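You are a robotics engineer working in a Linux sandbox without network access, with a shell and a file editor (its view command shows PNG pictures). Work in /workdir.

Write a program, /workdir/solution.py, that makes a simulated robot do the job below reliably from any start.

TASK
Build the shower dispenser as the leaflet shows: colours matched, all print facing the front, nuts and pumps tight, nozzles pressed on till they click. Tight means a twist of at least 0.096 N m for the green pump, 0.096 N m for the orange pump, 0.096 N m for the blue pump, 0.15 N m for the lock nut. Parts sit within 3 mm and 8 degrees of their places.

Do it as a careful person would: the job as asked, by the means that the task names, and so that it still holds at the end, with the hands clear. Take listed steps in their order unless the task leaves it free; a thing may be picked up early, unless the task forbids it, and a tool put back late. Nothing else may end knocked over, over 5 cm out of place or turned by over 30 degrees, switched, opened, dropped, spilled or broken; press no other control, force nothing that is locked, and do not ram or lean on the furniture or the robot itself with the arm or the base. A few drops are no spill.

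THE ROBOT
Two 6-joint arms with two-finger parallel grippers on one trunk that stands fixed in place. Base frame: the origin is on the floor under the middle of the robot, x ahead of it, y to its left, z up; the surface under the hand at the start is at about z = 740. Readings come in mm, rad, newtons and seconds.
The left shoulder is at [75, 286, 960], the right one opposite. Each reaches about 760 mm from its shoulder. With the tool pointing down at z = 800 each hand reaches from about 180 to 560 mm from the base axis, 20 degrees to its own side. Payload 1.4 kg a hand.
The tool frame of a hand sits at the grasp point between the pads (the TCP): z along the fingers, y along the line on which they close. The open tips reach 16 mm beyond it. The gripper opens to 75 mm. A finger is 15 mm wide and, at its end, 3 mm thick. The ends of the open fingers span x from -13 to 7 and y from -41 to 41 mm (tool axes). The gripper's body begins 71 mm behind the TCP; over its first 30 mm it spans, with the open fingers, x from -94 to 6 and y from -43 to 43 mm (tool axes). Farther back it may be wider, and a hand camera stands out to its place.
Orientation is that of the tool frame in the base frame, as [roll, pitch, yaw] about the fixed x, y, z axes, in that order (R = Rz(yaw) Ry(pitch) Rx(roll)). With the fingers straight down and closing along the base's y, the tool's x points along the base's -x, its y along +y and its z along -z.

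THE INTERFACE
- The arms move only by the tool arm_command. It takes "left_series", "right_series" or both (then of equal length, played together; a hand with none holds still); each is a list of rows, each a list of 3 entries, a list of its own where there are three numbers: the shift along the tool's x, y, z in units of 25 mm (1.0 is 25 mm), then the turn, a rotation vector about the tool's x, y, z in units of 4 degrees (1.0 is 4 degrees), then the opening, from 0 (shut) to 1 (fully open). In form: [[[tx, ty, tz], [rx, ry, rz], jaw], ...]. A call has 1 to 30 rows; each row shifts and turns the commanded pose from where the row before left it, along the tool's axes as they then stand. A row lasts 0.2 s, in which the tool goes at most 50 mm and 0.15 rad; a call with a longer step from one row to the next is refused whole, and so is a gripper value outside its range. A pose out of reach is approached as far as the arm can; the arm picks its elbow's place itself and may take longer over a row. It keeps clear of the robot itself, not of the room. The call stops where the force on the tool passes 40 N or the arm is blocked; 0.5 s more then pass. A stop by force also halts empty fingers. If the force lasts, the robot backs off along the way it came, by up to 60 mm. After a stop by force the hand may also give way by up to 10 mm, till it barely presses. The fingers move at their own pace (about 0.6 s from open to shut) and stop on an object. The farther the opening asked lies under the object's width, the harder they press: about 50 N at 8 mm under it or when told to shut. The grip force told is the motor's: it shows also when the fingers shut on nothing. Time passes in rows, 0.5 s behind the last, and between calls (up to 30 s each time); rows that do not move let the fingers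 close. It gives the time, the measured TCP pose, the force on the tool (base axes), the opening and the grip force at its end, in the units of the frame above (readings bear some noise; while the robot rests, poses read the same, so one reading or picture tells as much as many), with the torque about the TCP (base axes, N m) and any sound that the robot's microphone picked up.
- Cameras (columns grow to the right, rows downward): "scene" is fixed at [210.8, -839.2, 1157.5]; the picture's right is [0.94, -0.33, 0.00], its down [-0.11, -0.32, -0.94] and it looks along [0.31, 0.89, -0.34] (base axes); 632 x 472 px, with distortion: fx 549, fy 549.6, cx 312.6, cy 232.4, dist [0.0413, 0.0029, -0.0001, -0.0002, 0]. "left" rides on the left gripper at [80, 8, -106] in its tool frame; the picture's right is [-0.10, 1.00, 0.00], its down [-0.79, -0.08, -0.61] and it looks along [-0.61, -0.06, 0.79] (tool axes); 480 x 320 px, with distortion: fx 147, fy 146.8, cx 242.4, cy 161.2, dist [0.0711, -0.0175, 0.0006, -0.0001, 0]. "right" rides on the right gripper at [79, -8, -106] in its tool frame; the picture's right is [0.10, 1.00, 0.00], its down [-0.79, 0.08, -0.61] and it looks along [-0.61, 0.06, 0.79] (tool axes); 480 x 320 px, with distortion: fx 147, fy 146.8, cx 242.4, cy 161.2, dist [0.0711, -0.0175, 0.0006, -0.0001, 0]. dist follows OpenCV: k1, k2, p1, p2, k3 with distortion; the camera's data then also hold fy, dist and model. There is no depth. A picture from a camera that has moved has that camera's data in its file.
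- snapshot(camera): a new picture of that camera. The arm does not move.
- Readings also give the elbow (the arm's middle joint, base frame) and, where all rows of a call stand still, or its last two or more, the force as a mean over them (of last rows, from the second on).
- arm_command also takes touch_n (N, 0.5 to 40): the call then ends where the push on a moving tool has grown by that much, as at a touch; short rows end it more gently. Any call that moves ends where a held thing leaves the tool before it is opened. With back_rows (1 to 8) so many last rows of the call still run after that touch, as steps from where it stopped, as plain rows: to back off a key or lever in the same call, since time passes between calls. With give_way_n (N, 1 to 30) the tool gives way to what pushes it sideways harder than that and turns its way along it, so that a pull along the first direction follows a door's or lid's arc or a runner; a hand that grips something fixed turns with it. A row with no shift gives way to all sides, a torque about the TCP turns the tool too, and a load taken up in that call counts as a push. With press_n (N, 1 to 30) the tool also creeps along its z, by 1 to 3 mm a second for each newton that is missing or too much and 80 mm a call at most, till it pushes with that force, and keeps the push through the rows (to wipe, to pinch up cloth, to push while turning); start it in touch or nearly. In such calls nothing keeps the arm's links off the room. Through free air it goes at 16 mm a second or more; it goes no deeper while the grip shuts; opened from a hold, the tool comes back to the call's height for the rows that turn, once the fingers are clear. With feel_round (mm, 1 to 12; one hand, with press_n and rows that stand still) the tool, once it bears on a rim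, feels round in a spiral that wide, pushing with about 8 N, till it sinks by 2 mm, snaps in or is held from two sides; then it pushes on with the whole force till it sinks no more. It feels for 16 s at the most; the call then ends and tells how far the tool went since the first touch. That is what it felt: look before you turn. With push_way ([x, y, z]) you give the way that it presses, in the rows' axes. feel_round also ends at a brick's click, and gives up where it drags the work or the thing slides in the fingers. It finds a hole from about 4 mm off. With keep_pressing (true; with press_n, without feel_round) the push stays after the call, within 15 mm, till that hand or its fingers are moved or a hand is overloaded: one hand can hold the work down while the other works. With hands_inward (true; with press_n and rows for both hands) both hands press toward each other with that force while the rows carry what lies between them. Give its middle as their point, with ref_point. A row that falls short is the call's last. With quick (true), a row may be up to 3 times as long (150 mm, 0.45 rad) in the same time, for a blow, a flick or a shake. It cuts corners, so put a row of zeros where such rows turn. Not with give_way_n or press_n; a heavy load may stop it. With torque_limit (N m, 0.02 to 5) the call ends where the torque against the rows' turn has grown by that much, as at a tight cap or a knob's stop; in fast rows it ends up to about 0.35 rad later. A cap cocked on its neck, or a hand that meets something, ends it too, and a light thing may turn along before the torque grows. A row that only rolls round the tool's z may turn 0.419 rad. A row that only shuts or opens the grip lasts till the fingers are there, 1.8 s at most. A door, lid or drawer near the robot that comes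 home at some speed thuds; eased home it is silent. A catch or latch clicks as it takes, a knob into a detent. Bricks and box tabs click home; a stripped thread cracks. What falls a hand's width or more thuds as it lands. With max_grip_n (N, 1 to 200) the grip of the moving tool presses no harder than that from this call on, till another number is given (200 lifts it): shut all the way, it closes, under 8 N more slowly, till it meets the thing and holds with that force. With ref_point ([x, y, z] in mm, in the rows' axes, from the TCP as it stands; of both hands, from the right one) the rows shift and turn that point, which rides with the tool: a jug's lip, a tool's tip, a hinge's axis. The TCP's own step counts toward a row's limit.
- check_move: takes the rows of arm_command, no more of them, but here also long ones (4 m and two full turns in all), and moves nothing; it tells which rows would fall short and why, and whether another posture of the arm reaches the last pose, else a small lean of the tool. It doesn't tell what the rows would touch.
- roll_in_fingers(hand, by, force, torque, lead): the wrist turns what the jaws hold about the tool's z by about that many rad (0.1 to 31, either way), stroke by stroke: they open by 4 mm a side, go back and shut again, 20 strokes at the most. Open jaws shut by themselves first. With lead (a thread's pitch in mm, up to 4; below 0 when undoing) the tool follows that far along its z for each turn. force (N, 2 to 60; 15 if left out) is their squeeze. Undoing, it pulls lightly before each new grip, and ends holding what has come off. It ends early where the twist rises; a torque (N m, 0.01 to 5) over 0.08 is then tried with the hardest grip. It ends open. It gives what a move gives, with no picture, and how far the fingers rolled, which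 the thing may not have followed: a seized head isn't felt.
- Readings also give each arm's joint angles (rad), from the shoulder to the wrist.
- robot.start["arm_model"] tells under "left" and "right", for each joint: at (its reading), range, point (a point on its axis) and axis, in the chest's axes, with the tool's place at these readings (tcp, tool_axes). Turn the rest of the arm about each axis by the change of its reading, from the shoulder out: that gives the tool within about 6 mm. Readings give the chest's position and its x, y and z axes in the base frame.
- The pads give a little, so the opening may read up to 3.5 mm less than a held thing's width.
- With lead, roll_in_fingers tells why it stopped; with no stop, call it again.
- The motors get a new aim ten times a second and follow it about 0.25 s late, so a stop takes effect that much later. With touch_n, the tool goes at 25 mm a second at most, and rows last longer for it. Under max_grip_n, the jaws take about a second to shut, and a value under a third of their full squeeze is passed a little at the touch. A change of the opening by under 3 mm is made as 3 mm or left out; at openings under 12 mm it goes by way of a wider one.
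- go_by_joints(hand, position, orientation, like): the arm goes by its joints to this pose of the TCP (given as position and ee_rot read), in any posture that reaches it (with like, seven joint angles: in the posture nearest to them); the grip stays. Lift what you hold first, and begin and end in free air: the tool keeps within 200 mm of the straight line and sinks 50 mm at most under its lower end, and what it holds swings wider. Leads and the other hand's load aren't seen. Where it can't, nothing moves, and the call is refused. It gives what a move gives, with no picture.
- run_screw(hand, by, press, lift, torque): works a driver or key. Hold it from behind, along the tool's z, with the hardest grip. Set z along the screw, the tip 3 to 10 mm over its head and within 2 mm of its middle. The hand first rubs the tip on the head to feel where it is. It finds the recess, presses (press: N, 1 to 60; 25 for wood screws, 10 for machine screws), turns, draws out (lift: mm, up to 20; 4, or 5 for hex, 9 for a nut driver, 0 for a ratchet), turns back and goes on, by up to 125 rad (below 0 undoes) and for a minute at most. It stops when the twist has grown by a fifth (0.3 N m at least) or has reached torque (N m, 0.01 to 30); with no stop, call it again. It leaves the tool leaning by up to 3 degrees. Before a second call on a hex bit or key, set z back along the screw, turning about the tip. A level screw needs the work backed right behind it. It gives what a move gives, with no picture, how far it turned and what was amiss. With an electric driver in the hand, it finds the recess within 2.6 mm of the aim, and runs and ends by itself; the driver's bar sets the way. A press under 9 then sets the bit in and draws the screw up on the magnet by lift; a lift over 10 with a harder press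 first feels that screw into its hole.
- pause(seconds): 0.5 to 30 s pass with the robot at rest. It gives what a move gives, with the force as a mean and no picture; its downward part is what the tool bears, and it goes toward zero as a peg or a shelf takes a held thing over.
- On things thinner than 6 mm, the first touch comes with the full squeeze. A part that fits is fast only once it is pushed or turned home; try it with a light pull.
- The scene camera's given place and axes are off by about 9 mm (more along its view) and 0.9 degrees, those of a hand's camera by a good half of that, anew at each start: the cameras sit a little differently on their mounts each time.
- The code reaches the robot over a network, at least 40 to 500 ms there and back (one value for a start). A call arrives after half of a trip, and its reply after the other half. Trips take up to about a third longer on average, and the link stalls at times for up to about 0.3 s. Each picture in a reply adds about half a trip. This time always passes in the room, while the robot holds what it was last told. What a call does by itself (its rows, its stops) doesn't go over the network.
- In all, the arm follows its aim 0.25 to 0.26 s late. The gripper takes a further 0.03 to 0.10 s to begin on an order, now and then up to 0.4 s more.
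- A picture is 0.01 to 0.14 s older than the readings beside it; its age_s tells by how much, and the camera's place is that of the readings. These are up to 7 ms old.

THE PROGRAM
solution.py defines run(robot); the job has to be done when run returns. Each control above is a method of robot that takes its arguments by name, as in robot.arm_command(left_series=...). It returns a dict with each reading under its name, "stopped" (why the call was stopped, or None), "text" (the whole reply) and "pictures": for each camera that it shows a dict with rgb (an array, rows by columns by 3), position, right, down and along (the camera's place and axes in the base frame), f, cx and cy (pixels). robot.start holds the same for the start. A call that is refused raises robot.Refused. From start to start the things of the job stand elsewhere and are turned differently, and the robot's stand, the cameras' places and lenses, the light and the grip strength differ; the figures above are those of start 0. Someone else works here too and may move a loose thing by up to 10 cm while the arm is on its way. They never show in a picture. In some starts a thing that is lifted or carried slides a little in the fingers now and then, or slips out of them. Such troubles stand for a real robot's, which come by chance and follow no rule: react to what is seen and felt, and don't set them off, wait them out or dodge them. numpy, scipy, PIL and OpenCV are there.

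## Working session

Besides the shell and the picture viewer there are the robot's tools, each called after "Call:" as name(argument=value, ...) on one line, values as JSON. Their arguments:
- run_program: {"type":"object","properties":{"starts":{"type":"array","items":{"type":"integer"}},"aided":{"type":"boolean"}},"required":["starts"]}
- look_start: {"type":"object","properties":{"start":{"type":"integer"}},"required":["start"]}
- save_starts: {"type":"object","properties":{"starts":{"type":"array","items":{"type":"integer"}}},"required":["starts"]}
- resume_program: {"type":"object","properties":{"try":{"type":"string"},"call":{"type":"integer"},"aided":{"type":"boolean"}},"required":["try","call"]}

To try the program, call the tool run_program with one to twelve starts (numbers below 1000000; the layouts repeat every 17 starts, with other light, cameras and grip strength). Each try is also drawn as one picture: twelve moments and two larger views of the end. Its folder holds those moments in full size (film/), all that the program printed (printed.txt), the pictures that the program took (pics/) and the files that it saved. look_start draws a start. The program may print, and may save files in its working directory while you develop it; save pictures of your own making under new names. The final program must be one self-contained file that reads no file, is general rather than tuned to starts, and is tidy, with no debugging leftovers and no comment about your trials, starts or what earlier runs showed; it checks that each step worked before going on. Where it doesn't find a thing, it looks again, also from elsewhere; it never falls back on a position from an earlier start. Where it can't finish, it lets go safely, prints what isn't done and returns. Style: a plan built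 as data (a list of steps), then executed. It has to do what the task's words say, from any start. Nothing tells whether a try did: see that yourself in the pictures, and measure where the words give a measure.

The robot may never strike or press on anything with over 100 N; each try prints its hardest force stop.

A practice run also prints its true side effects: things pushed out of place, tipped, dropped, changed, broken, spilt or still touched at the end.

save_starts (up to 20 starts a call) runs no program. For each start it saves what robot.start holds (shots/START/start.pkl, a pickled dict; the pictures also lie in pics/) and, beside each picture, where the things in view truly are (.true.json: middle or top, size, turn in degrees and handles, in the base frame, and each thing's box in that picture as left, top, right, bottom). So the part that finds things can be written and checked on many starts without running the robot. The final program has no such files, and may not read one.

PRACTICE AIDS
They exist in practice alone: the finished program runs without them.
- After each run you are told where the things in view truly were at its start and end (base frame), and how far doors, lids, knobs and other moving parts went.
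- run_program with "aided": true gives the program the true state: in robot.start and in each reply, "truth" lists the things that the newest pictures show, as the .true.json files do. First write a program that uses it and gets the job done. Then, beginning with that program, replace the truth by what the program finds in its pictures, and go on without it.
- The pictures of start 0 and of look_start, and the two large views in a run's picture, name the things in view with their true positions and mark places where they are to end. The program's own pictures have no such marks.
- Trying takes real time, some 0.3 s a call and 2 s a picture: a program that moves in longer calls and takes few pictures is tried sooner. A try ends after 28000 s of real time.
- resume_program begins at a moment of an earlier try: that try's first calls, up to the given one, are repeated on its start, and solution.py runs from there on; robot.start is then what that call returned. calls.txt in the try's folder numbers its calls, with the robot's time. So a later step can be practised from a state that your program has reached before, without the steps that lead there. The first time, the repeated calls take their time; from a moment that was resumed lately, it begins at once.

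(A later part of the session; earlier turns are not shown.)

```bash
cd /workdir; cat src/g_map.py src/h_space.py
```

```text
# ---------------------------------------------------------------- the map

RESTING = np.array([8, 8, 0.2, 0.002, 0.002, 0.15])
LOOSE = np.array([8, 8, 6, 0.2, 0.2, 0.2])
MODEL_ERROR = np.diag(np.array([0.2, 0.2, 0.2, 0.002, 0.002, 0.002]) ** 2)
HALO = 0.3      # pixels by which all outlines of a thing may seem too wide or too narrow
Edges = namedtuple("Edges", "points ways weights contrasts ridges outward")


class Map:
    """Where the things are and how the arms truly lie, estimated together in one Kalman filter."""

    def __init__(self, start):
        self.arms = [Arm(name, start, k * ARM_SPREAD.size) for k, name in enumerate(("left", "right"))]
        self.things = make_things(2 * ARM_SPREAD.size)
        self.spread = np.diag(np.r_[np.tile(ARM_SPREAD.ravel(), 2), np.ones(6 * len(self.things))] ** 2)
        self.random = np.random.default_rng(0)

    def known(self, *without):
        return [thing for thing in self.things.values() if thing.known and thing not in without]

    def put(self, thing, pose, spread, parent=None):
        """Takes the thing to be at this pose, to within this spread in its parent's axes."""
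        thing.parent, thing.known = parent, True
        thing.local = pose if parent is None else inverse(parent.pose) @ pose
        self.spread[thing.slot, :] = self.spread[:, thing.slot] = 0
        self.loosen(thing, spread)

    def loosen(self, thing, spread):
        self.spread[thing.slot, thing.slot] += np.square(spread)

    def effects(self, node):
        """How each unknown shifts and turns a thing or a tool, about the room's origin."""
        matrix = np.zeros((6, len(self.spread)))
        if isinstance(node, Arm):
            matrix[:, node.slot] = node.effects(node.tool_at, node.q)
        elif node is not None:
            axes = np.eye(3) if node.parent is None else node.parent.pose[:3, :3]
            matrix = self.effects(node.parent)
            matrix[:, node.slot] = lever(-node.pose[:3, 3]) @ np.kron(np.eye(2), axes)
        return matrix

    def absorb(self, change):
        for arm in self.arms:
            arm.errors = arm.errors + change[arm.slot].reshape(ARM_SPREAD.shape)
        for thing in self.known():
            thing.local = nudged(thing.local, change[thing.slot])

    def enter(self, picture):
        """Forgets what held only for the posture of this arm's last picture."""
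        arm = picture.arm
        keep, slot = np.exp(-norm(picture.q - arm.last_look) / 0.7), arm.slot.reshape(-1, 6)[WOBBLE]
        arm.last_look = picture.q
        arm.errors[WOBBLE] *= keep
        self.spread[slot, :] *= keep
        self.spread[:, slot] *= keep
        self.spread[slot, slot] += (1 - keep ** 2) * ARM_SPREAD[WOBBLE] ** 2
        picture.place()

    # ------------------------------------------------------------ searching by paint

    def best_pose(self, kind, backdrops, poses, jitter):
        """The pose that agrees best with the pictures, starting from these; and its score, at most 1."""
        for scale in (0.5, 0.3, 0.17, 0.1, 0):
            agreement, seen = np.sum([backdrop.evidence(kind, poses) for backdrop in backdrops], 0)
            scores = agreement / (seen + 0.2 * np.sqrt(len(backdrops)))
            order = np.argsort(-scores)[:12]
            best = poses[order[0]], scores[order[0]]
            steps = scale * self.random.standard_normal((25, len(order), 6)) @ jitter
            steps[0] = 0
            centred = poses[order] @ frame(kind.middle)
            poses = (nudged(centred, steps) @ frame(-kind.middle)).reshape(-1, 4, 4)
        return best

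    def search(self, thing, backdrops, rest_):
        """Looks all over the pictures for the thing in one of its ways of resting."""
        mark, spots = thing.kind.marks[0], [np.zeros((0, 3))]
        centre = apply(rest_, mark.centre)
        for backdrop in backdrops:
            rays = backdrop.picture.rays(np.argwhere(backdrop.open_map(mark.paint)[::2, ::2] > 50)[:, ::-1] * 2.0)
            eye, rays = backdrop.picture.pose[:3, 3], rays[rays[:, 2] < -0.1]
            points = eye + rays * (centre[2] - eye[2]) / rays[:, 2:]
            spots.append(points[(np.abs(points[:, :2] - [550, 0]) < [400, 680]).all(1)])
        cells, votes = np.unique((np.vstack(spots) / 8).round() * 8 * [1, 1, 0], axis=0, return_counts=True)
        if not len(cells):
            return None, 0
        count = int(np.clip(12 * len(cells), 200, 2500))
        chosen = cells[self.random.choice(len(cells), count, p=np.sqrt(votes) / np.sqrt(votes).sum())]
        poses = frame(chosen, about(Z, self.random.uniform(0, 2 * np.pi, count))) @ frame(-centre * [1, 1, 0]) @ rest_
        jitter = np.diag([8 + thing.kind.radius / 5, 8 + thing.kind.radius / 5, 0, 0, 0, 0.6])
        pose, _ = self.best_pose(thing.kind, backdrops, poses, jitter)
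        turned = nudged(pose @ frame(mark.centre), np.outer(np.arange(0, 360, 7.5) * DEG, np.eye(6)[5]))
        return self.best_pose(thing.kind, backdrops, turned @ frame(-mark.centre), jitter / 4)

    # ------------------------------------------------------------ measuring by edges

    def edge_points(self, picture, thing):
        """Points along those lines of the thing that show in the picture."""
        pose, eye = thing.pose, picture.pose[:3, 3]
        start, end, styles = thing.kind.lines(apply(inverse(pose), eye))
        lengths = np.minimum(norm(picture.pixels(apply(pose, start)) - picture.pixels(apply(pose, end))), 300) / 2.5
        counts = np.maximum(lengths.round(), 1).astype(int)
        points, line = subdivide(start, end, counts)
        ways, styles, weights = unit(end - start)[line], styles[line], np.minimum(lengths / counts, 1)[line]
        pixels, normals, _ = self.edge_geometry(picture, pose, points, ways)
        probes = pixels + normals * np.array([0, -0.7, 0.7, -2.5, 2.5])[:, None, None]
        depth, paint, hand = picture.cast(np.clip(probes, -50, picture.size + 50), self.known())
        keep = picture.shows(pixels) & (depth[0] > norm(apply(pose, points) - eye) - 0.8)
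        keep &= (hand[1:3] == hand[3:]).all(0)
        keep &= (paint[1] != paint[2]) | (styles != Shape.EDGE) | (paint[1] == PAINTS.index("steel"))
        outward = np.sign(depth[2] - depth[1]) * (np.abs(depth[2] - depth[1]) > 8) * (styles == Shape.EDGE)
        values = points, ways, weights, CONTRASTS[paint[1], paint[2]], styles == Shape.RIDGE, outward
        return Edges(*[value[keep] for value in values])

    @staticmethod
    def edge_geometry(picture, pose, points, ways):
        """Pixels and normals of edge points, and how a step of the thing moves them along the normals."""
        placed = apply(pose, points)
        pixels = picture.pixels(placed)
        slopes = (picture.pixels(placed + 0.01 * np.eye(3)[:, None]) - pixels) / 0.01
        normals = unit(np.einsum("kna,nk->na", slopes, ways @ pose[:3, :3].T))[:, ::-1] * [1, -1]
        pull = np.einsum("kna,na->nk", slopes, normals)
        return pixels, normals, np.c_[pull, np.cross(placed - pose[:3, 3], pull)]

    def fit(self, picture, thing, prior):
        """Moves the thing onto its edges in the picture; gives the fit's quality and its normal equations."""
        expected = thing.pose
        to_local = np.eye(4) if thing.parent is None else inverse(thing.parent.pose)
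        edges = self.edge_points(picture, thing)
        if edges.weights.sum() < 6:
            return None
        slopes = self.edge_geometry(picture, expected, edges.points, edges.ways)[2]
        doubt = np.sqrt(((slopes @ prior) * slopes).sum(1).mean())
        if doubt > 2:
            at_middle = lever(thing.middle - expected[:3, 3])
            jitter = 1.3 * np.linalg.cholesky(at_middle @ prior @ at_middle.T + 1e-9 * np.eye(6)).T
            steps = self.random.standard_normal((int(min(40 * doubt ** 2, 1200)), 6)) @ jitter
            poses = nudged(expected @ frame(thing.kind.middle), steps) @ frame(-thing.kind.middle)
            backdrop = Backdrop(picture, self.known(thing))
            thing.local = to_local @ self.best_pose(thing.kind, [backdrop], poses, jitter)[0]
        prior = np.pad(prior, (0, 1)) + np.diag([0] * 6 + [HALO ** 2])
        for k, reach in enumerate([3, 3, 2, 2, 1.3, 1.3, 0.9, 0.9][0 if doubt > 2 else 3 if doubt > 0.9 else 5:]):
            if doubt > 0.9 and k % 2 == (doubt <= 2):
                edges = self.edge_points(picture, thing)
                if edges.weights.sum() < 6:
                    return None
            pixels, normals, slopes = self.edge_geometry(picture, thing.pose, edges.points, edges.ways)
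            offsets, clarity = picture.edge_offsets(pixels, normals, edges.contrasts, edges.ridges, reach)
            slopes, step = np.c_[slopes, edges.outward], np.r_[step_between(expected, thing.pose), 0]
            offsets += slopes @ step
            trust = clarity * edges.weights / np.sqrt(1 + edges.weights.sum() / 60) / (0.55 * reach) ** 2
            for _ in range(4):
                weighted = slopes.T * trust / (1 + ((offsets - slopes @ step) / (0.8 * reach)) ** 2) ** 2
                information, pull = weighted @ slopes, weighted @ offsets
                step = np.linalg.solve(np.eye(7) + prior @ information, prior @ pull)
            thing.local = to_local @ nudged(expected, step[:6])
        self.halo = step[6]
        quality = (clarity * edges.weights) @ (np.abs(offsets - slopes @ step) < 0.8) / edges.weights.sum()
        shared = information[:6, 6] / (information[6, 6] + HALO ** -2)
        return quality, edges.weights.sum(), information[:6, :6] - np.outer(shared, information[6, :6]), pull[:6] - shared * pull[6]

    def measure(self, picture, thing, least=0.42):
        """Corrects the map by the thing's edges. Gives the fit's quality, or None if too little is in view."""
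        if not len(thing.kind.edges) or not picture.shows(picture.pixels(thing.middle), -100):
            return None
        link = self.effects(thing)
        link[:, picture.arm.slot] -= picture.arm.effects(picture.arm.camera_at, picture.q)
        link = lever(thing.pose[:3, 3]) @ link
        prior, before = link @ self.spread @ link.T, thing.local
        result = self.fit(picture, thing, prior + MODEL_ERROR)
        thing.local = before
        if result is None:
            return None
        quality, count, information, pull = result
        damping = np.linalg.inv(np.eye(6) + information @ (prior + MODEL_ERROR))
        surprise = (damping @ pull) @ (prior + MODEL_ERROR) @ (damping @ pull)
        self.last_fit = quality, count, surprise, self.halo
        if quality >= least and surprise < 40:
            gain = self.spread @ link.T @ damping
            self.spread -= gain @ information @ link @ self.spread
            self.spread = (self.spread + self.spread.T) / 2
            self.absorb(gain @ pull)
            picture.place()
            return quality
        return 0.0

    def take_in(self, picture, *wanted):
        """Measures the known things in a picture, these first; gives the quality of each one's fit."""
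        self.enter(picture)
        others = sorted(self.known(*wanted), key=lambda thing: -len(thing.kind.marks) * thing.kind.radius)
        fits = {thing: self.measure(picture, thing, thing.kind.least if thing in wanted else 0.6) for thing in [*wanted, *others]}
        for thing in fits:
            if fits[thing] and thing.kind.printed:
                self.read_print(picture, thing)
        return fits

    def read_print(self, picture, thing):
        """Counts pale spots on the thing's sides, and turns its frame so that the print is on the front."""
        turns, patch = thing.kind.printed
        sides = thing.pose @ turns
        points = apply(sides, patch)
        pixels, to_eye = picture.pixels(points), picture.pose[:3, 3] - points
        seen = picture.shows(pixels) & (picture.cast(pixels, self.known())[0] > norm(to_eye) - 2)
        seen &= (unit(to_eye) * -sides[:, None, :3, 1]).sum(-1) > 0.3
        pale = sample(picture.likeness[thing.name.split()[0]].astype(np.int16), pixels) < 0
        thing.paleness = thing.paleness + np.c_[(pale & seen).sum(1), seen.sum(1)]
        best = np.argmax((thing.paleness[:, 0] + 3) / (thing.paleness[:, 1] + 10))
        thing.local, thing.paleness = thing.local @ turns[best], np.roll(thing.paleness, -best, 0)

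    def find(self, thing, pictures, least=0.3, rests=None):
        """Searches the pictures for a thing and checks it by its edges; says whether it is known now."""
        thing.known, thing.paleness = False, 0
        for picture in pictures:
            picture.place()
        backdrops = [Backdrop(picture, self.known()) for picture in pictures]
        for k, rest_ in enumerate(thing.kind.rests[:rests]):
            pose, score = self.search(thing, backdrops, rest_)
            self.last_score = score
            if score < least:
                continue
            self.put(thing, pose, LOOSE if k else RESTING if len(pictures) > 1 else RESTING * [3, 3, 1, 1, 1, 1])
            fits = []
            for picture in sorted(pictures, key=lambda picture: norm(picture.pose[:3, 3] - thing.middle)):
                self.enter(picture)
                fits.append(self.measure(picture, thing, thing.kind.least + 0.1))
                if fits[-1] and thing.kind.printed:
                    self.read_print(picture, thing)
            fits = [fit for fit in fits if fit is not None]
            self.last_fits = fits
            if not len(thing.kind.edges) or (fits and np.mean(np.array(fits) > 0) >= 0.4):
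                return True
            thing.known = False
        return False


# ---------------------------------------------------------------- free space

PLATFORM_EDGE, PLATFORM_TOP = 168.0, 865.0


@functools.lru_cache(40)
def hand_skin(side, opening):
    """Points on the hand, closer together towards the fingertips."""
    solids = hand_shape(side, opening).solids
    return np.vstack([solid.skin(5 if solid.centre[2] > -20 else 9) for solid in solids]).astype(np.float32)


@functools.cache
def kind_skin(kind):
    return np.vstack([solid.skin(7) for solid in kind.solids]).astype(np.float32)


class Space:
    """A height map of the things on the table, widened by several margins."""
    CELL, CORNER, CELLS = 2.0, np.array([60.0, -760.0]), np.array([450, 760])
    MARGINS = np.array([1, 3, 6, 10, 16, 50])

    def __init__(self, things):
        height = np.zeros(self.CELLS, np.float32)
        height[:int((PLATFORM_EDGE - self.CORNER[0]) / self.CELL)] = PLATFORM_TOP
        for thing in things:
            for solid in thing.kind.solids:
                self.stamp(height, solid, thing.pose)
        self.maps = []
        for margin in self.MARGINS:
            disc = cv2.getStructuringElement(cv2.MORPH_ELLIPSE, [2 * int(margin / self.CELL) + 1] * 2)
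            self.maps.append(cv2.dilate(height, disc) + np.float32(margin))
        self.maps = np.array(self.maps).reshape(len(self.MARGINS), -1)

    def stamp(self, height, solid, pose):
        corners = (apply(pose, solid.corners)[:, :2] - self.CORNER) / self.CELL
        low, high = np.clip([corners.min(0) - 1, corners.max(0) + 2], 0, self.CELLS).astype(int)
        cells = grid(np.arange(low[0], high[0]), np.arange(low[1], high[1]))
        planes = solid.planes @ inverse(pose)
        outside = ((cells + 0.5) * self.CELL + self.CORNER) @ planes[:, :2].T + planes[:, 3] - 0.8
        level = -outside / np.where(np.abs(planes[:, 2]) < 1e-6, 1e-6, planes[:, 2])
        top = np.where(planes[:, 2] > -1e-6, level, np.inf).min(1)
        there = top > np.where(planes[:, 2] > -1e-6, TABLE, level).max(1)
        np.maximum.at(height, tuple(cells[there].T), top[there] - 0.8)

    def cells(self, points):
        cells = np.clip((points[..., :2] - self.CORNER) / self.CELL, 0, self.CELLS - 1).astype(np.int32)
        return cells[..., 0] * self.CELLS[1] + cells[..., 1]

    def room(self, poses, points):
        """For each pose, the widest margin that these points keep; 0 where they touch."""
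        room = np.zeros(len(poses))
        for rows in np.array_split(np.arange(len(poses)), 1 + len(poses) // 200):
            placed = apply(poses[rows].astype(np.float32), points)
            cells, z = self.cells(placed), placed[..., 2]
            clear = z.min(1, initial=np.inf) > TABLE + 0.8
            for margin, height in zip(self.MARGINS[:-1], self.maps):
                clear[clear] = (z[clear] > height[cells[clear]]).all(1)
                room[rows[clear]] = margin
        return room

    def arm_room(self, arm, q, points):
        """The same for postures of an arm, with its wrist and forearm."""
        joints = chain(arm.root, q)[1]
        links = np.stack([joints[:, 4], joints[:, 3], joints[:, 2:4].mean(1)], 1)
        clear = (links[..., 2] > np.maximum(self.maps[-1][self.cells(links)], TABLE + 50)).all(1)
        return self.room(arm.tool_at(q), points) * clear

    def route(self, arm, start, goal, points):
        """Postures to pass from one posture to another with these points of the hand and its load."""
        @functools.cache
        def room_between(a, b):
            a, b = np.array(a), np.array(b)
            q = np.linspace(a, b, 2 + int(np.abs(b - a) @ [500, 450, 350, 250, 200, 150] / 14))
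            return self.arm_room(arm, q[1:], points).min()

        def ways_out(q):
            pose = arm.tool_at(q)
            inward = unit((arm.root - pose[:3, 3]) * [1, 1, 0])
            moves = grid([0, 35, 70, 110, 160, 220], [0, 50, 120, -60])
            found = arm.joints_for(shifted(pose, moves[:, :1] * Z + moves[:, 1:] * inward))
            return [q, *found[1:][leeway(found[1:]) > 0.04]]

        ends = np.maximum(self.arm_room(arm, np.array([start, goal]), points), 0)
        hubs = [[], *[[np.r_[yaw, HOME[1:5], roll]] for yaw, roll in ((start[0], start[5]), (goal[0], goal[5]))]]
        routes = [np.array([start, a, *hub, b, goal]) for a in ways_out(start) for b in ways_out(goal) for hub in hubs]
        routes.sort(key=lambda route: norm(np.diff(route, axis=0) * [4, 4, 3, 2, 2, 1]).sum())
        for margin in (16, 10, 6, 3):
            for route in routes:
                needs = [min(margin, ends[0]), *[margin] * (len(route) - 3), min(margin, ends[1])]
                if all(norm(b - a) < 1e-9 or room_between(tuple(a), tuple(b)) >= need
                       for a, b, need in zip(route, route[1:], needs)):
                    return [b for a, b in zip(route, route[1:]) if norm(b - a) > 1e-9]
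        raise Trouble(f"no free way for the {arm.name} arm")
```

```bash
cd /workdir; cat src/i_rig.py src/j_carry.py src/k_find.py
```

```text
# ---------------------------------------------------------------- moving and looking

def push(force=(0, 0, 0), torque=(0, 0, 0)):
    return np.r_[force, torque].astype(float)


class Rig:
    """The robot's controls, with the soft joints' lag made up for."""

    def __init__(self, robot):
        self.robot, self.map = robot, Map(robot.start)
        self.arms, self.things = self.map.arms, self.map.things
        self.busy, self.clicked, self.picture, self.fits = self.arms[0], False, None, {}

    def call(self, control, **arguments):
        try:
            reply = getattr(self.robot, control)(**arguments)
        except self.robot.Refused as refusal:
            raise Trouble(f"{control} was refused: {refusal}") from None
        for arm in self.arms:
            arm.read(reply)
        self.clicked |= any(sound in reply["text"] for sound in ("click", "snap"))
        return reply["stopped"]

    def held(self, arm):
        return next((thing for thing in self.map.known() if thing.parent is arm), None)

    def look(self, arm, *wanted):
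        """Takes a picture and corrects the map by it; says whether all wanted things were where expected."""
        self.picture = Picture(self.robot.snapshot(camera=arm.name)["pictures"][arm.name], arm)
        arm.q = self.picture.q
        self.fits = self.map.take_in(self.picture, *wanted)
        return all(self.fits[thing] for thing in wanted)

    def send(self, arm, aims, jaws=None, **options):
        """Sends one row for each of these aims of the joints."""
        poses = chain(arm.root, np.array([arm.aim, *aims]))[0]
        steps = inverse(poses[:-1]) @ poses[1:]
        rows = list(map(list, zip((steps[:, :3, 3] / 25).round(9).tolist(), (turn_of(steps) / 4 / DEG).round(9).tolist(),
                                  jaws or [arm.jaw] * len(steps))))
        for part in np.array_split(np.arange(len(rows)), 1 + (len(rows) - 1) // 30):
            stopped = self.call("arm_command", **{f"{arm.name}_series": rows[part[0]:part[-1] + 1]}, **options)
            if stopped:
                arm.aim, arm.astray = arm.q, True
                raise Trouble(f"the {arm.name} arm was stopped: {stopped}")
            arm.aim = aims[part[-1]]

    def rebase(self, arm):
        """Makes the robot's aim and the one reckoned here the same again."""
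        pose = chain(arm.root, arm.q)[0]
        arm.aim, arm.astray = arm.q, False
        self.call("go_by_joints", hand=arm.name, position=pose[:3, 3].tolist(),
                  orientation=Rotation.from_matrix(pose[:3, :3]).as_euler("xyz").tolist())

    def lead(self, arm, path, wrench):
        """How far the aims must lie beyond the joints to exert this wrench at the pads and bear the load."""
        load = self.held(arm)
        wrench = wrench + push(Z * load.kind.weight) if load else wrench
        return load_torques(arm.root, path, wrench, apply(chain(arm.root, path)[0], PAD)) / STIFFNESS + arm.droop

    def follow(self, arm, path, lead):
        """Sends a path of joint angles with this lead, and puts in rows where a step would be too long."""
        aims = np.vstack([arm.aim, path + lead])
        poses = chain(arm.root, aims)[0]
        steps = step_between(poses[:-1], poses[1:])
        counts = np.maximum(norm(steps[:, :3]) / 47, norm(steps[:, 3:]) / 0.145).astype(int) + 1
        self.send(arm, np.vstack([np.linspace(a, b, n + 1)[1:] for a, b, n in zip(aims, aims[1:], counts)]))

    def drag_along(self, arm, path, wrench=push()):
        """Follows a path with the aims ahead by what the joints' friction takes."""
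        rates = np.diff(np.vstack([arm.q, path]), axis=0)
        self.follow(arm, path, self.lead(arm, path, wrench) + FRICTION * np.tanh(rates / 0.0005))

    @staticmethod
    def pace(poses, speed):
        """Shares of the way along these poses, one for each row, with a soft start and stop."""
        steps = step_between(poses[:-1], poses[1:])
        rows = len(steps) * max(norm(steps[:, :3]).max() / (0.2 * speed), norm(steps[:, 3:]).max() / 0.135)
        count = int(rows + min(rows, 1.2)) + 1
        pace = np.minimum(np.minimum(np.arange(1, count + 1) / 1.7, np.arange(count, 0, -1) / 2.2), 1)
        return np.cumsum(pace) / pace.sum()

    def drive(self, arm, goals, speed=215):
        """Moves the joints straight through these readings; speed is in mm a second."""
        legs = [start + np.outer(self.pace(chain(arm.root, np.linspace(start, end, 9))[0], speed), end - start)
                for start, end in zip([arm.q, *goals], goals)]
        if legs:
            self.drag_along(arm, np.vstack(legs))

    def line(self, arm, pose, shares):
        path = arm.joints_for(between(arm.pose, pose, shares))
        if leeway(path[-1]) < 0:
            raise Trouble(f"the {arm.name} arm cannot reach that far")
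        return path

    def glide(self, arm, pose, speed=100, wrench=push()):
        """Moves the tool in a straight line."""
        self.drag_along(arm, self.line(arm, pose, self.pace(np.array([arm.pose, pose]), speed)), wrench)

    def ease(self, arm, pose, speed=40, wrench=push()):
        """Moves the tool in a straight line with a dying tremble, which frees the joints from their friction."""
        shares = np.r_[self.pace(np.array([arm.pose, pose]), speed), np.ones(4)]
        shares = np.r_[shares, np.ones(max(9 - len(shares), 0))]
        left = np.arange(len(shares))[::-1]
        tremble = np.minimum(0.55 + 0.15 * left, 1.7) * (-1) ** left * (left > 0)
        path = self.line(arm, pose, shares)
        self.follow(arm, path, self.lead(arm, path, np.outer(shares, wrench)) + np.outer(tremble, FRICTION))

    def settle(self, arm, pose, speed=40):
        """Eases to a pose in free air, and learns by how much the joints fall short there."""
        self.ease(arm, pose, speed)
        arm.droop = np.clip(arm.droop + 0.6 * (arm.joints_for(pose) - arm.q), -FRICTION, FRICTION)

    def scrub(self, arm, pose, sideways, down):
        """Holds the aim at a pose and pushes down and all round in a spiral, with these forces."""
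        angles = np.arange(14) * 2 * np.pi / 4.6
        swell = sideways * np.interp(np.arange(14), [0, 7, 10, 13], [0.4, 1, 1, 0])
        twist = swell * np.sin(0.63 * angles) * self.held(arm).kind.corners[:, 0].max() / 1000
        wrenches = np.c_[swell * np.cos(angles), swell * np.sin(angles), np.full(14, -down), np.outer(twist, Z)]
        path = np.tile(arm.joints_for(pose), (14, 1))
        self.follow(arm, path, self.lead(arm, path, wrenches))

    def relax(self, arm):
        """Aims the joints where they are, so that the hand pushes no more."""
        self.follow(arm, np.linspace(arm.aim, arm.q, 3)[1:], 0)

    def grip(self, arm, opening, newtons=200):
        arm.jaw = float(np.clip(opening / 75, 0, 1))
        self.send(arm, [arm.aim], max_grip_n=newtons)

    def skin(self, arm):
        """Points on the hand and on what it holds."""
        load = self.held(arm)
        points = hand_skin(arm.side, round(arm.opening if load else max(arm.opening, 75 * arm.jaw)))
        return points if load is None else np.vstack([points, apply(load.local, kind_skin(load.kind))], dtype=np.float32)

    def space(self, *without):
        return Space([thing for thing in self.map.known(*without) if thing.parent not in self.arms])

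    def travel(self, arm, goal):
        """Takes the other arm out of the way, and goes round all things to a posture."""
        self.busy, other, arm.droop = arm, self.arms[arm.side > 0], 0.0
        if np.abs(other.q - other.resting).max() > 0.1:
            self.drive(other, self.space().route(other, other.q, other.resting, self.skin(other)))
        self.drive(arm, self.space().route(arm, arm.q, goal, self.skin(arm)))


# ---------------------------------------------------------------- choosing grasps

TAKING_GAP, LEAVING_GAP, HOVER = 8.0, 4.0, 45.0
REGRASP_COST = 6.0
Carry = namedtuple("Carry", "arm grasp pose goal")


def strain(arm, tools, lift):
    """How awkward these tool poses are for the arm, there and that much higher; infinite out of reach."""
    q = arm.joints_for(np.array([tools, shifted(tools, lift * Z)]))
    margins = np.minimum(q - LOWEST, HIGHEST - q)
    cost = (2 * np.exp(-margins / 0.14).sum(-1) + 0.3 * q[..., 4] ** 2 + 0.1 * q[..., 5] ** 2).max(0)
    cost += (norm((tools[..., :3, 3] - arm.root)[..., :2]) / 600) ** 3
    camera_clear = apply(tools, [88, 0, -120])[..., 2] > TABLE + 24
    return np.where((margins.min((0, -1)) > 0.07) & camera_clear, cost, np.inf)


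def crowding(room):
    """The cost of having no more room than this."""
    return np.select([room >= 10, room >= 6, room >= 3, room >= 1], [0, 0.2, 0.8, 3], np.inf)


def lift_for(space, kind, pose):
    """How far a thing must rise from a pose to be clear of all others."""
    lifts = np.arange(HOVER, 140, 10)
    return lifts[np.argmax(space.room(shifted(pose, np.outer(lifts, Z)), kind_skin(kind)) >= 10)]


def parking(space, kind, area, rests, allowed=None):
    """Poses on free spots of the table, spread over the area (two corners) and in all turns."""
    spots = grid(np.arange(max(area[0, 0], 270), min(area[1, 0], 540), 15), np.arange(*area[:, 1], 15))
    spots = spots[space.maps[-1][space.cells(spots)] < TABLE]
    spots, chosen = spots[allowed(spots)] if allowed else spots, []
    for spot in spots[np.argsort(np.abs(spots[:, 0] - 370) + 0.25 * np.abs(spots[:, 1]))]:
        if len(chosen) < 14 and all(norm(spot - other) > 75 for other in chosen):
            chosen.append(spot)
    poses = np.array([frame([*spot, 0], about(Z, yaw)) @ frame(-apply(rest_, kind.middle) * [1, 1, 0]) @ rest_
                      for spot in chosen for yaw in np.arange(12) * 30 * DEG for rest_ in rests]).reshape(-1, 4, 4)
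    return poses[space.room(shifted(poses, 2 * Z), kind_skin(kind)) >= 16]


class Carrier:
    """Finds the cheapest chain of carries that takes a thing to one of its goals, by way of the table."""

    def __init__(self, arms, space, thing, goals, parks, goal_costs=0.0):
        self.space, self.thing, self.goals = space, thing, len(goals)
        self.holds = [(arm, grasp) for arm in arms for grasp in thing.kind.grasps]
        self.in_hand = thing.parent in arms
        if self.in_hand:
            self.holds.append((thing.parent, Grasp(inverse(thing.local), thing.parent.opening, 0.0)))
        self.poses = np.concatenate([[thing.pose], goals, parks])
        self.grasps = np.array([grasp.pose for _, grasp in self.holds])
        self.costs = np.tile([grasp.cost / 2 for _, grasp in self.holds], (len(self.poses), 1))
        self.costs[1:1 + self.goals] += np.reshape(goal_costs, (-1, 1))
        lifts = [lift_for(space, thing.kind, pose) for pose in self.poses[:2]]
        lifts = [lifts[0]] + [lifts[1]] * self.goals + [HOVER] * len(parks)
        for arm in arms:
            columns = np.flatnonzero([holder is arm for holder, _ in self.holds])
            for costs, pose, lift in zip(self.costs, self.poses, lifts):
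                costs[columns] += strain(arm, pose @ self.grasps[columns], lift)
        self.checked = np.zeros(self.costs.shape, bool)
        if self.in_hand:
            self.costs[0], self.costs[0, -1], self.checked[0] = np.inf, 0, True

    def check(self, row, column):
        """Adds the cost of crowding at a pose, for this hold and the best others of its kind."""
        arm, width = self.holds[column][0], self.holds[column][1].width
        alike = np.array([holder is arm and grasp.width == width for holder, grasp in self.holds])
        columns = np.flatnonzero(alike & ~self.checked[row] & np.isfinite(self.costs[row]))
        gap = LEAVING_GAP if 0 < row <= self.goals else TAKING_GAP
        q = arm.joints_for(self.poses[row] @ self.grasps[columns])
        self.costs[row, columns] += crowding(self.space.arm_room(arm, q, hand_skin(arm.side, round(width + 2 * gap))))
        self.checked[row, columns] = True

    def cheapest(self):
        """The cheapest chain by the costs known so far, as rows and columns: take, set, take, ... set."""
        totals, origins = [self.costs[0]], []
        for _ in range(3):
            arrivals = self.costs + totals[-1]
            departures = self.costs + arrivals.min(1)[:, None] + REGRASP_COST
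            departures[:1 + self.goals] = departures[:, len(self.holds) - self.in_hand:] = np.inf
            totals.append(departures.min(0))
            origins.append((departures.argmin(0), arrivals.argmin(1)))
        ends = np.array(totals)[:, None] + self.costs[1:1 + self.goals]
        stage, goal, column = np.unravel_index(ends.argmin(), ends.shape)
        if not np.isfinite(ends.min()):
            return None
        links = [(goal + 1, column)]
        for rows, columns in origins[:stage][::-1]:
            row = rows[column]
            links, column = [(row, columns[row]), (row, column), *links], columns[row]
        return [(0, column), *links]

    def first_carry(self):
        """The first carry of the cheapest chain that has room; its goal is None if it ends on the way."""
        while links := self.cheapest():
            unchecked = [link for link in links if not self.checked[link]]
            if not unchecked:
                row, column = links[1]
                return Carry(*self.holds[column], self.poses[row], row - 1 if row <= self.goals else None)
            self.check(*unchecked[0])
        return None


# ---------------------------------------------------------------- finding things

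# Place of the tool, heading, pitch and roll, for the left arm; the right arm's are mirrored.
SURVEY = [((275, 330, 975), 0, -8, 0), ((340, 390, 965), 15, 0, 75), ((420, 310, 975), 5, 18, 0),
          ((345, 250, 960), -5, 0, -75), ((405, 70, 975), -25, 18, 0), ((290, 90, 980), -15, -8, 0),
          ((350, 140, 960), -25, 0, 65)]
SECOND_SURVEY = [((380, 60, 960), -30, 5, -60), ((470, 200, 965), -10, 25, 70), ((330, 440, 965), 20, 0, -70),
                 ((450, 430, 975), 25, 25, 0), ((300, 220, 950), -15, -15, 40)]
MOVED = np.array([2, 2, 0.2, 0.005, 0.005, 0.04])


class Finder(Rig):
    """Looks for the things, at the start and whenever one is not where it was."""

    def views(self, arm, views):
        mirror = np.array([1, arm.side, 1])
        return [arm.joints_for(aimed(place * mirror, heading * arm.side, pitch, roll * arm.side))
                for place, heading, pitch, roll in views]

    def survey(self):
        """Looks at the table from many sides with both hands, and finds all things."""
        for arm in self.arms:
            self.rebase(arm)
            self.drive(arm, [arm.resting])
        pictures, things = [], self.things
        flasks = [things[f"{colour} flask"] for colour in COLOURS]
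        for views in (SURVEY, SECOND_SURVEY):
            for arm in self.arms:
                for q in self.views(arm, views):
                    self.travel(arm, q)
                    self.look(arm)
                    pictures.append(self.picture)
                    for thing in (things["stand"], things["bar"], *flasks):
                        if not thing.known:
                            self.map.find(thing, [self.picture], least=0.42, rests=1)
            for thing in [things["leaflet"], things["rack"], *flasks, things["holder"], *things.values()]:
                if not thing.known and thing.kind.marks:
                    self.map.find(thing, pictures, least=0.16 if thing is things["holder"] else 0.25)
            if things["bar"].known:
                self.map.put(things["cradle"], shifted(things["bar"].pose, -10 * Z), RESTING / 10)
            if all(thing.known for thing in things.values()):
                break
        for colour in COLOURS:
            plate = things[f"{colour} nameplate"]
            if plate.pose[0, 1] < 0:
                plate.local = plate.local @ spun(Z, 180)
        places = np.array([thing.middle[:2] for thing in self.map.known()])
        self.area = np.array([places.min(0), places.max(0)])

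    def search(self, thing):
        """Finds a thing anew: in the newest picture, then from round its old place, then from all over."""
        old, pictures = thing.middle, [self.picture]
        if self.map.find(thing, pictures, least=0.36):
            return
        arms = sorted((arm for arm in self.arms if not self.held(arm)), key=lambda arm: norm(arm.root - old))
        for arm in arms:
            for q in sorted(self.views(arm, SURVEY + SECOND_SURVEY), key=lambda q: self.view_cost(arm, q, old)):
                self.travel(arm, q)
                self.look(arm)
                pictures.append(self.picture)
                if len(pictures) % 2 and self.map.find(thing, pictures, least=0.28):
                    return
        raise Trouble(f"the {thing.name} was not found")

    @staticmethod
    def view_cost(arm, q, point):
        """Low where the camera has the point near, and well above the fingers."""
        x, y, z = seen = apply(inverse(arm.camera_at(q)), point)
        return norm(seen) * (1 + np.abs(np.arctan2(x, z)) + 2 * np.abs(np.arctan2(y, z) + 0.45))

    def is_there(self, arm, thing):
        """Looks whether a loose thing still is where it was, and finds it anew if not."""
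        self.map.loosen(thing, MOVED)
        if self.look(arm, thing):
            return True
        self.search(thing)
        return False
```

```bash
cd /workdir; cat src/l_hands.py src/m_slide.py
```

```text
# ---------------------------------------------------------------- taking and setting

IN_HAND = np.array([1.5, 0.5, 1.5, 0.012, 0.04, 0.012])
SEATED = np.array([0.5, 0.5, 0.4, 0.005, 0.005, 0.008])
SEARCH = 1.3 * np.array([[0, 0, 0], [0, 0, 0], [0, 1, 0], [0, -1, 0], [1, 0, 0], [-1, 0, 0]])


class Hands(Finder):
    """Takes things, regrips them by way of the table and sets them into their places."""

    def tool_for(self, thing, pose, rise=0.0):
        """The tool's pose that puts the held thing at this pose, or so much higher."""
        return shifted(pose @ inverse(thing.local), rise * Z)

    def close_on(self, thing, arm, grasp):
        """Grips a thing and says so; does nothing more if a look shows that it lies elsewhere."""
        before, arm.jaw = thing.pose, min((grasp.width + 2 * TAKING_GAP) / 75, 1.0)
        self.travel(arm, arm.joints_for(shifted(thing.pose @ grasp.pose, HOVER * Z)))
        if not self.is_there(arm, thing) or norm(step_between(before, thing.pose) * [1, 1, 1, 50, 50, 50]) > 12:
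            return False
        if norm((thing.pose @ grasp.pose - arm.pose)[:2, 3]) > 3:
            self.glide(arm, shifted(thing.pose @ grasp.pose, (HOVER - 10) * Z))
        self.ease(arm, thing.pose @ grasp.pose, speed=50)
        self.grip(arm, 0)
        if not -4.5 < arm.opening - grasp.width < 2.5:
            self.grip(arm, grasp.width + 2 * TAKING_GAP)
            self.glide(arm, shifted(arm.pose, HOVER * Z))
            raise Trouble(f"the fingers did not close on the {thing.name}")
        self.map.put(thing, arm.pose @ self.squeezed(inverse(arm.pose) @ thing.pose, grasp), IN_HAND, arm)
        return True

    def take(self, thing, arm, grasp):
        """Grips and lifts a thing, unless it has been moved."""
        lift = lift_for(self.space(thing), thing.kind, thing.pose)
        if self.close_on(thing, arm, grasp):
            self.glide(arm, shifted(arm.pose, lift * Z))
            self.check_hold(arm, thing)

    @staticmethod
    def squeezed(local, grasp):
        """A thing's pose in the hand once the pads have centred it and squared it up."""
        step = step_between(inverse(grasp.pose), local) * [1, 0, 1, 0, 1, 0]
        return nudged(inverse(grasp.pose), step)

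    def check_hold(self, arm, thing):
        """Measures how the thing lies in the fingers, where it may have slid."""
        for slide in (0.3, 3):
            self.map.loosen(thing, IN_HAND * slide * [1, 0.1, 1, 0.5, 1, 0.5])
            if self.look(arm, thing):
                return
        raise Trouble(f"the {thing.name} is not seen in the fingers")

    def let_go(self, arm, thing, pose, spread, parent=None, rise=HOVER):
        """Opens the fingers a little and draws them up off the thing, which should then have this pose."""
        self.relax(arm)
        self.map.put(thing, pose, spread, parent)
        self.grip(arm, arm.opening + 1 + 2 * LEAVING_GAP)
        if rise:
            self.glide(arm, shifted(arm.pose, rise * Z), speed=80)

    def set_down(self, thing, pose):
        """Sets the held thing on the table."""
        arm = thing.parent
        self.travel(arm, arm.joints_for(self.tool_for(thing, pose, 25)))
        self.check_hold(arm, thing)
        self.ease(arm, self.tool_for(thing, pose, -2.5), speed=35)
        self.let_go(arm, thing, pose, RESTING * [0.4, 0.4, 1, 1, 1, 0.4])
        self.is_there(arm, thing)

    def fetch(self, thing, goals, costs=0.0):
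        """Gets the thing into a hand that can take it to one of the goals; gives that goal's number.

        goals is a function that gives their poses as they are known by then."""
        for _ in range(10):
            if not thing.known:
                self.search(thing)
            space, upright = self.space(thing), tilt_of(thing.pose) < 0.5
            options = [[], thing.kind.parks[:1], thing.kind.parks] if upright else [[], thing.kind.parks]
            for rests in options:
                parks = parking(space, thing.kind, self.area, rests)
                if carry := Carrier(self.arms, space, thing, goals(), parks, costs).first_carry():
                    break
            else:
                raise NoGrasp(f"no grasp takes the {thing.name} to its place")
            if thing.parent not in self.arms:
                self.take(thing, carry.arm, carry.grasp)
            elif carry.goal is None:
                self.set_down(thing, carry.pose)
            else:
                return carry.goal
        raise Trouble(f"the {thing.name} did not come into a fit grasp")

    def put_aside(self, thing, allowed=None):
        """Moves a thing to a free spot of the table; allowed is a function that says which spots may be used."""
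        for rests in (thing.kind.parks[:1], thing.kind.parks):
            spots = parking(self.space(thing), thing.kind, self.area, rests, allowed)
            with contextlib.suppress(NoGrasp):
                choice = self.fetch(thing, lambda: spots, norm(spots[:, :3, 3] - thing.middle) / 400)
                return self.set_down(thing, spots[choice])
        raise Trouble(f"there is no spot for the {thing.name}")

    def rise_over(self, thing, host, seat):
        """How far the thing is above its seat."""
        return apply(inverse(host.pose), thing.pose[:3, 3])[2] - seat[2, 3]

    def built(self):
        """The stand and the parts on it."""
        stand = self.things["stand"]
        return [thing for thing in self.map.known() if thing.base is stand]

    def look_at_work(self, arm, *wanted):
        """Looks at the stand with its parts, and at other things; says whether the stand is where it was."""
        built = self.built()
        self.map.loosen(built[0], MOVED / 5)
        self.look(arm, *dict.fromkeys([*built, *wanted]))
        return any(self.fits[thing] for thing in built)

    def check_work(self, arm, *wanted):
        """Makes sure that the stand is still there, and finds it anew if not."""
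        if not self.look_at_work(arm, *wanted):
            self.search(self.things["stand"])
            raise Trouble("the stand was moved")

    def line_up(self, thing, host, seat, rise, moves=3):
        """Brings the held thing to this height over its seat, by looks at it and at the stand."""
        arm = thing.parent
        for attempt in range(moves + 1):
            self.map.loosen(thing, IN_HAND * [0.3, 0.05, 0.3, 0.2, 0.3, 0.2])
            self.look_at_work(arm, thing)
            if not self.fits[thing]:
                self.check_hold(arm, thing)
            tool = self.tool_for(thing, host.pose @ seat, rise)
            miss = step_between(thing.pose, tool @ thing.local) * [1, 1, 0.2, 30, 30, 30]
            if attempt == moves or max(norm(miss[:3]), norm(miss[3:])) < 0.9 + 0.3 * attempt:
                return
            self.settle(arm, tool)

    def approach(self, thing, host, seat, rise):
        """Carries the held thing to this height over a seat, and makes sure that the stand is still there."""
        arm = thing.parent
        self.travel(arm, arm.joints_for(self.tool_for(thing, host.pose @ seat, rise)))
        self.map.loosen(thing, IN_HAND * [0.3, 0.05, 0.3, 0.2, 0.3, 0.2])
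        self.check_work(arm, thing)
        if not self.fits[thing]:
            self.check_hold(arm, thing)

    def insert(self, thing, host, seat, depth):
        """Lowers the held thing past a rim at this height over its seat, feeling round where it catches."""
        arm, inside = thing.parent, max(depth - 8, -3)
        passed = depth - min(3.5, depth / 2)
        self.settle(arm, self.tool_for(thing, host.pose @ seat, depth + 6), speed=70)
        for aside in SEARCH:
            self.line_up(thing, host, frame(aside) @ seat, depth + 6)
            tool = self.tool_for(thing, host.pose @ frame(aside) @ seat, inside)
            self.ease(arm, tool, speed=25)
            for sideways in (1.0, 2.0):
                if self.rise_over(thing, host, seat) > passed:
                    self.scrub(arm, tool, sideways, 0.5)
            if self.rise_over(thing, host, seat) <= passed:
                return
            self.glide(arm, shifted(tool, (depth + 8 - inside) * Z))
        raise Trouble(f"the {thing.name} did not go in")

    def push_home(self, thing, host, seat):
        """Takes an inserted thing down to its seat."""
        arm = thing.parent
        tool = self.tool_for(thing, host.pose @ seat, -3)
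        self.ease(arm, tool)
        for sideways, down in ((1.5, 3), (3, 6), (3, 10)):
            if self.rise_over(thing, host, seat) > 1.6:
                self.scrub(arm, tool, sideways, down)
        if self.rise_over(thing, host, seat) > 3:
            self.glide(arm, shifted(tool, 35 * Z))
            raise Trouble(f"the {thing.name} did not go all the way down")


# ---------------------------------------------------------------- sliding the stand
# A place of the stand is x, y and yaw.

FOOT = np.array([120.0, 44.0])
FACING, NEAREST, FARTHEST = -90 * DEG, 398.0, 512.0
SLIDING_FORCE = 3.5     # N, while the hand bears part of the stand's weight
FIXTURES = ("leaflet", "rack", "holder", "cradle", "bar")


def pose_at(places):
    return frame(places * [1, 1, 0] + TABLE * Z, about(Z, places[..., 2]))


def footprint(thing):
    """Points round the thing as seen from above."""
    corners = apply(thing.pose, thing.kind.corners)[:, :2]
    corners = corners[ConvexHull(corners).vertices]
    ends = np.roll(corners, 1, 0)
    return subdivide(corners, ends, np.ceil(norm(ends - corners) / 12).astype(int))[0]


def gaps(places, points):
    """How far each point lies from the stand's foot at each place."""
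    x, y = np.moveaxis(np.float32(points - places[..., None, :2]), -1, 0)
    cos, sin = np.float32(np.cos(places[..., 2:])), np.float32(np.sin(places[..., 2:]))
    return np.hypot(np.maximum(np.abs(cos * x + sin * y) - FOOT[0], 0), np.maximum(np.abs(cos * y - sin * x) - FOOT[1], 0))


def site_cost(places):
    """How poorly the hands can work on the stand there: it must face them, neither too near nor too far."""
    x, y, skew = places[..., 0], places[..., 1], np.abs(wrap(places[..., 2] - FACING))
    fit = (skew < 18 * DEG) & (x > NEAREST + 60 * skew) & (x < FARTHEST)
    return np.where(fit, ((x - NEAREST) / 70) ** 2 + np.abs(y) / 400 + 2 * skew, np.inf)


class SlidePlan:
    """The cheapest way of the stand to a good site: shift, spin, shift; and the loose things in that way."""

    def __init__(self, stand, fixed, loose):
        self.fixed, self.prints = len(fixed), [footprint(thing) for thing in fixed + loose]
        start = np.r_[stand.pose[:2, 3], yaw_of(stand.pose)]
        self.at_start = self.sweep(start, start, 1)
        spots = grid(np.arange(NEAREST + 14, 600, 14), np.arange(-210, 211, 14), [0.0])
        best, self.corners, self.in_way = site_cost(start), np.array([start]), []
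        for spin in (wrap(FACING - start[2]) + np.array([0, 2, -2]) * np.pi):
            if abs(spin) > 1.4 * np.pi:
                continue
            sites, pivots = spots + Z * (start[2] + spin), np.vstack([start, spots + Z * start[2]])
            at_site = self.sweep(sites, sites, 1) - 13
            usable = np.isfinite(site_cost(sites) + self.crowding(at_site, np.inf))
            sites, at_site = sites[usable], at_site[usable]
            turning = np.minimum(self.sweep(start, pivots, 10), self.sweep(pivots, pivots + Z * spin, 2 + int(abs(spin) * 10)))
            effort = 1.2 + abs(spin) / 3 + norm(pivots - start) / 300 + np.maximum(pivots[:, 0] - 470, 0) / 100
            for k in np.argsort(effort + self.crowding(turning, self.at_start))[:25]:
                turned = pivots[k] + Z * spin
                clear = np.minimum(np.minimum(turning[k], self.sweep(turned, sites, 10)), at_site)
                costs = effort[k] + norm(sites - turned) / 300 + site_cost(sites) + self.crowding(clear, self.at_start)
                if costs.min(initial=np.inf) < best:
                    best, self.corners = costs.min(), np.array([start, pivots[k], turned, sites[costs.argmin()]])
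                    self.in_way = [thing for thing, gap in zip(loose, clear[costs.argmin(), self.fixed:]) if gap < 14]
        if not np.isfinite(best):
            raise Trouble("there is no room to slide the stand to a good site")

    def sweep(self, start, end, count):
        """The least gap to each thing along straight ways."""
        places = np.linspace(*np.broadcast_arrays(start, end), count)
        return np.stack([gaps(places, points).min((0, -1)) for points in self.prints], -1)

    def crowding(self, clear, at_start):
        """Each loose thing in the way costs a carry; a fixed one bars it."""
        barred = (clear < np.minimum(7, at_start - 1))[..., :self.fixed].any(-1)
        cost = 2 * np.exp(-clear[..., :self.fixed] / 9).sum(-1)
        return np.where(barred, np.inf, cost + np.exp(-np.maximum(clear[..., self.fixed:] - 14, 0) / 4).sum(-1))

    def places(self):
        """Places along the way, one for each row."""
        counts = (norm(np.diff(self.corners, axis=0) * [1, 1, 140]) / 11).round().astype(int)
        return np.vstack([self.corners[0], subdivide(self.corners[:-1], self.corners[1:], counts)[0], self.corners[-1]])


class Slider(Hands):
    """Slides the stand, which is too heavy to lift, to where the hands can work on it."""

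    def slide_stand(self, step):
        stand = self.things[step.part]
        for _ in range(14):
            loose = [thing for thing in self.map.known(stand) if thing.name.endswith(("flask", "nut", "nozzle"))]
            plan = SlidePlan(stand, [thing for thing in self.map.known() if thing.name in FIXTURES], loose)
            if plan.in_way:
                self.put_aside(plan.in_way[0], lambda spots: gaps(plan.places(), spots).min(0) > 65)
            elif len(plan.corners) > 1:
                self.slide_along(stand, plan.places())
            else:
                return
        raise Trouble("the stand did not get to its site")

    def longest_hold(self, stand, poses):
        """The arm and grasp that take the stand farthest along these poses, and how far."""
        space, choices = self.space(stand), []
        for arm, grasp in itertools.product(self.arms, stand.kind.grasps):
            tools = poses @ grasp.pose
            costs = strain(arm, tools, HOVER)
            count = np.argmin(np.r_[np.isfinite(costs), False])
            room = space.arm_room(arm, arm.joints_for(tools[:count]), hand_skin(arm.side, 30))
            count = np.argmin(np.r_[room >= 6, False])
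            if count > 1:
                choices.append((count + 8 * (count == len(poses)) - 3 * grasp.cost - 2 * costs[:count].mean(), arm, grasp, count))
        if not choices:
            raise Trouble("no grasp can slide the stand")
        return max(choices, key=lambda choice: choice[0])[1:]

    def slide_along(self, stand, places):
        """Grips the wall between two pockets and slides the stand as far along these places as that grip allows."""
        arm, grasp, count = self.longest_hold(stand, pose_at(places))
        if not self.close_on(stand, arm, grasp):
            return
        poses = pose_at(places[:count])
        tools = poses @ inverse(poses[0]) @ arm.pose
        corners = apply(poses, grid([-1, 1], [-1, 1], [0]) * [*FOOT, 0])
        forces = unit(np.diff(corners, axis=0)) * SLIDING_FORCE / 4
        torques = np.cross(corners[1:] - apply(tools[1:], PAD)[:, None], forces) * Z / 1000
        self.ease(arm, arm.pose)
        self.drag_along(arm, arm.joints_for(tools[1:]), np.concatenate([forces, torques], -1).sum(1))
        self.let_go(arm, stand, pose_at(np.r_[stand.pose[:2, 3], yaw_of(stand.pose)]), RESTING * [0.3, 0.3, 1, 1, 1, 0.3])
        self.is_there(arm, stand)
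```

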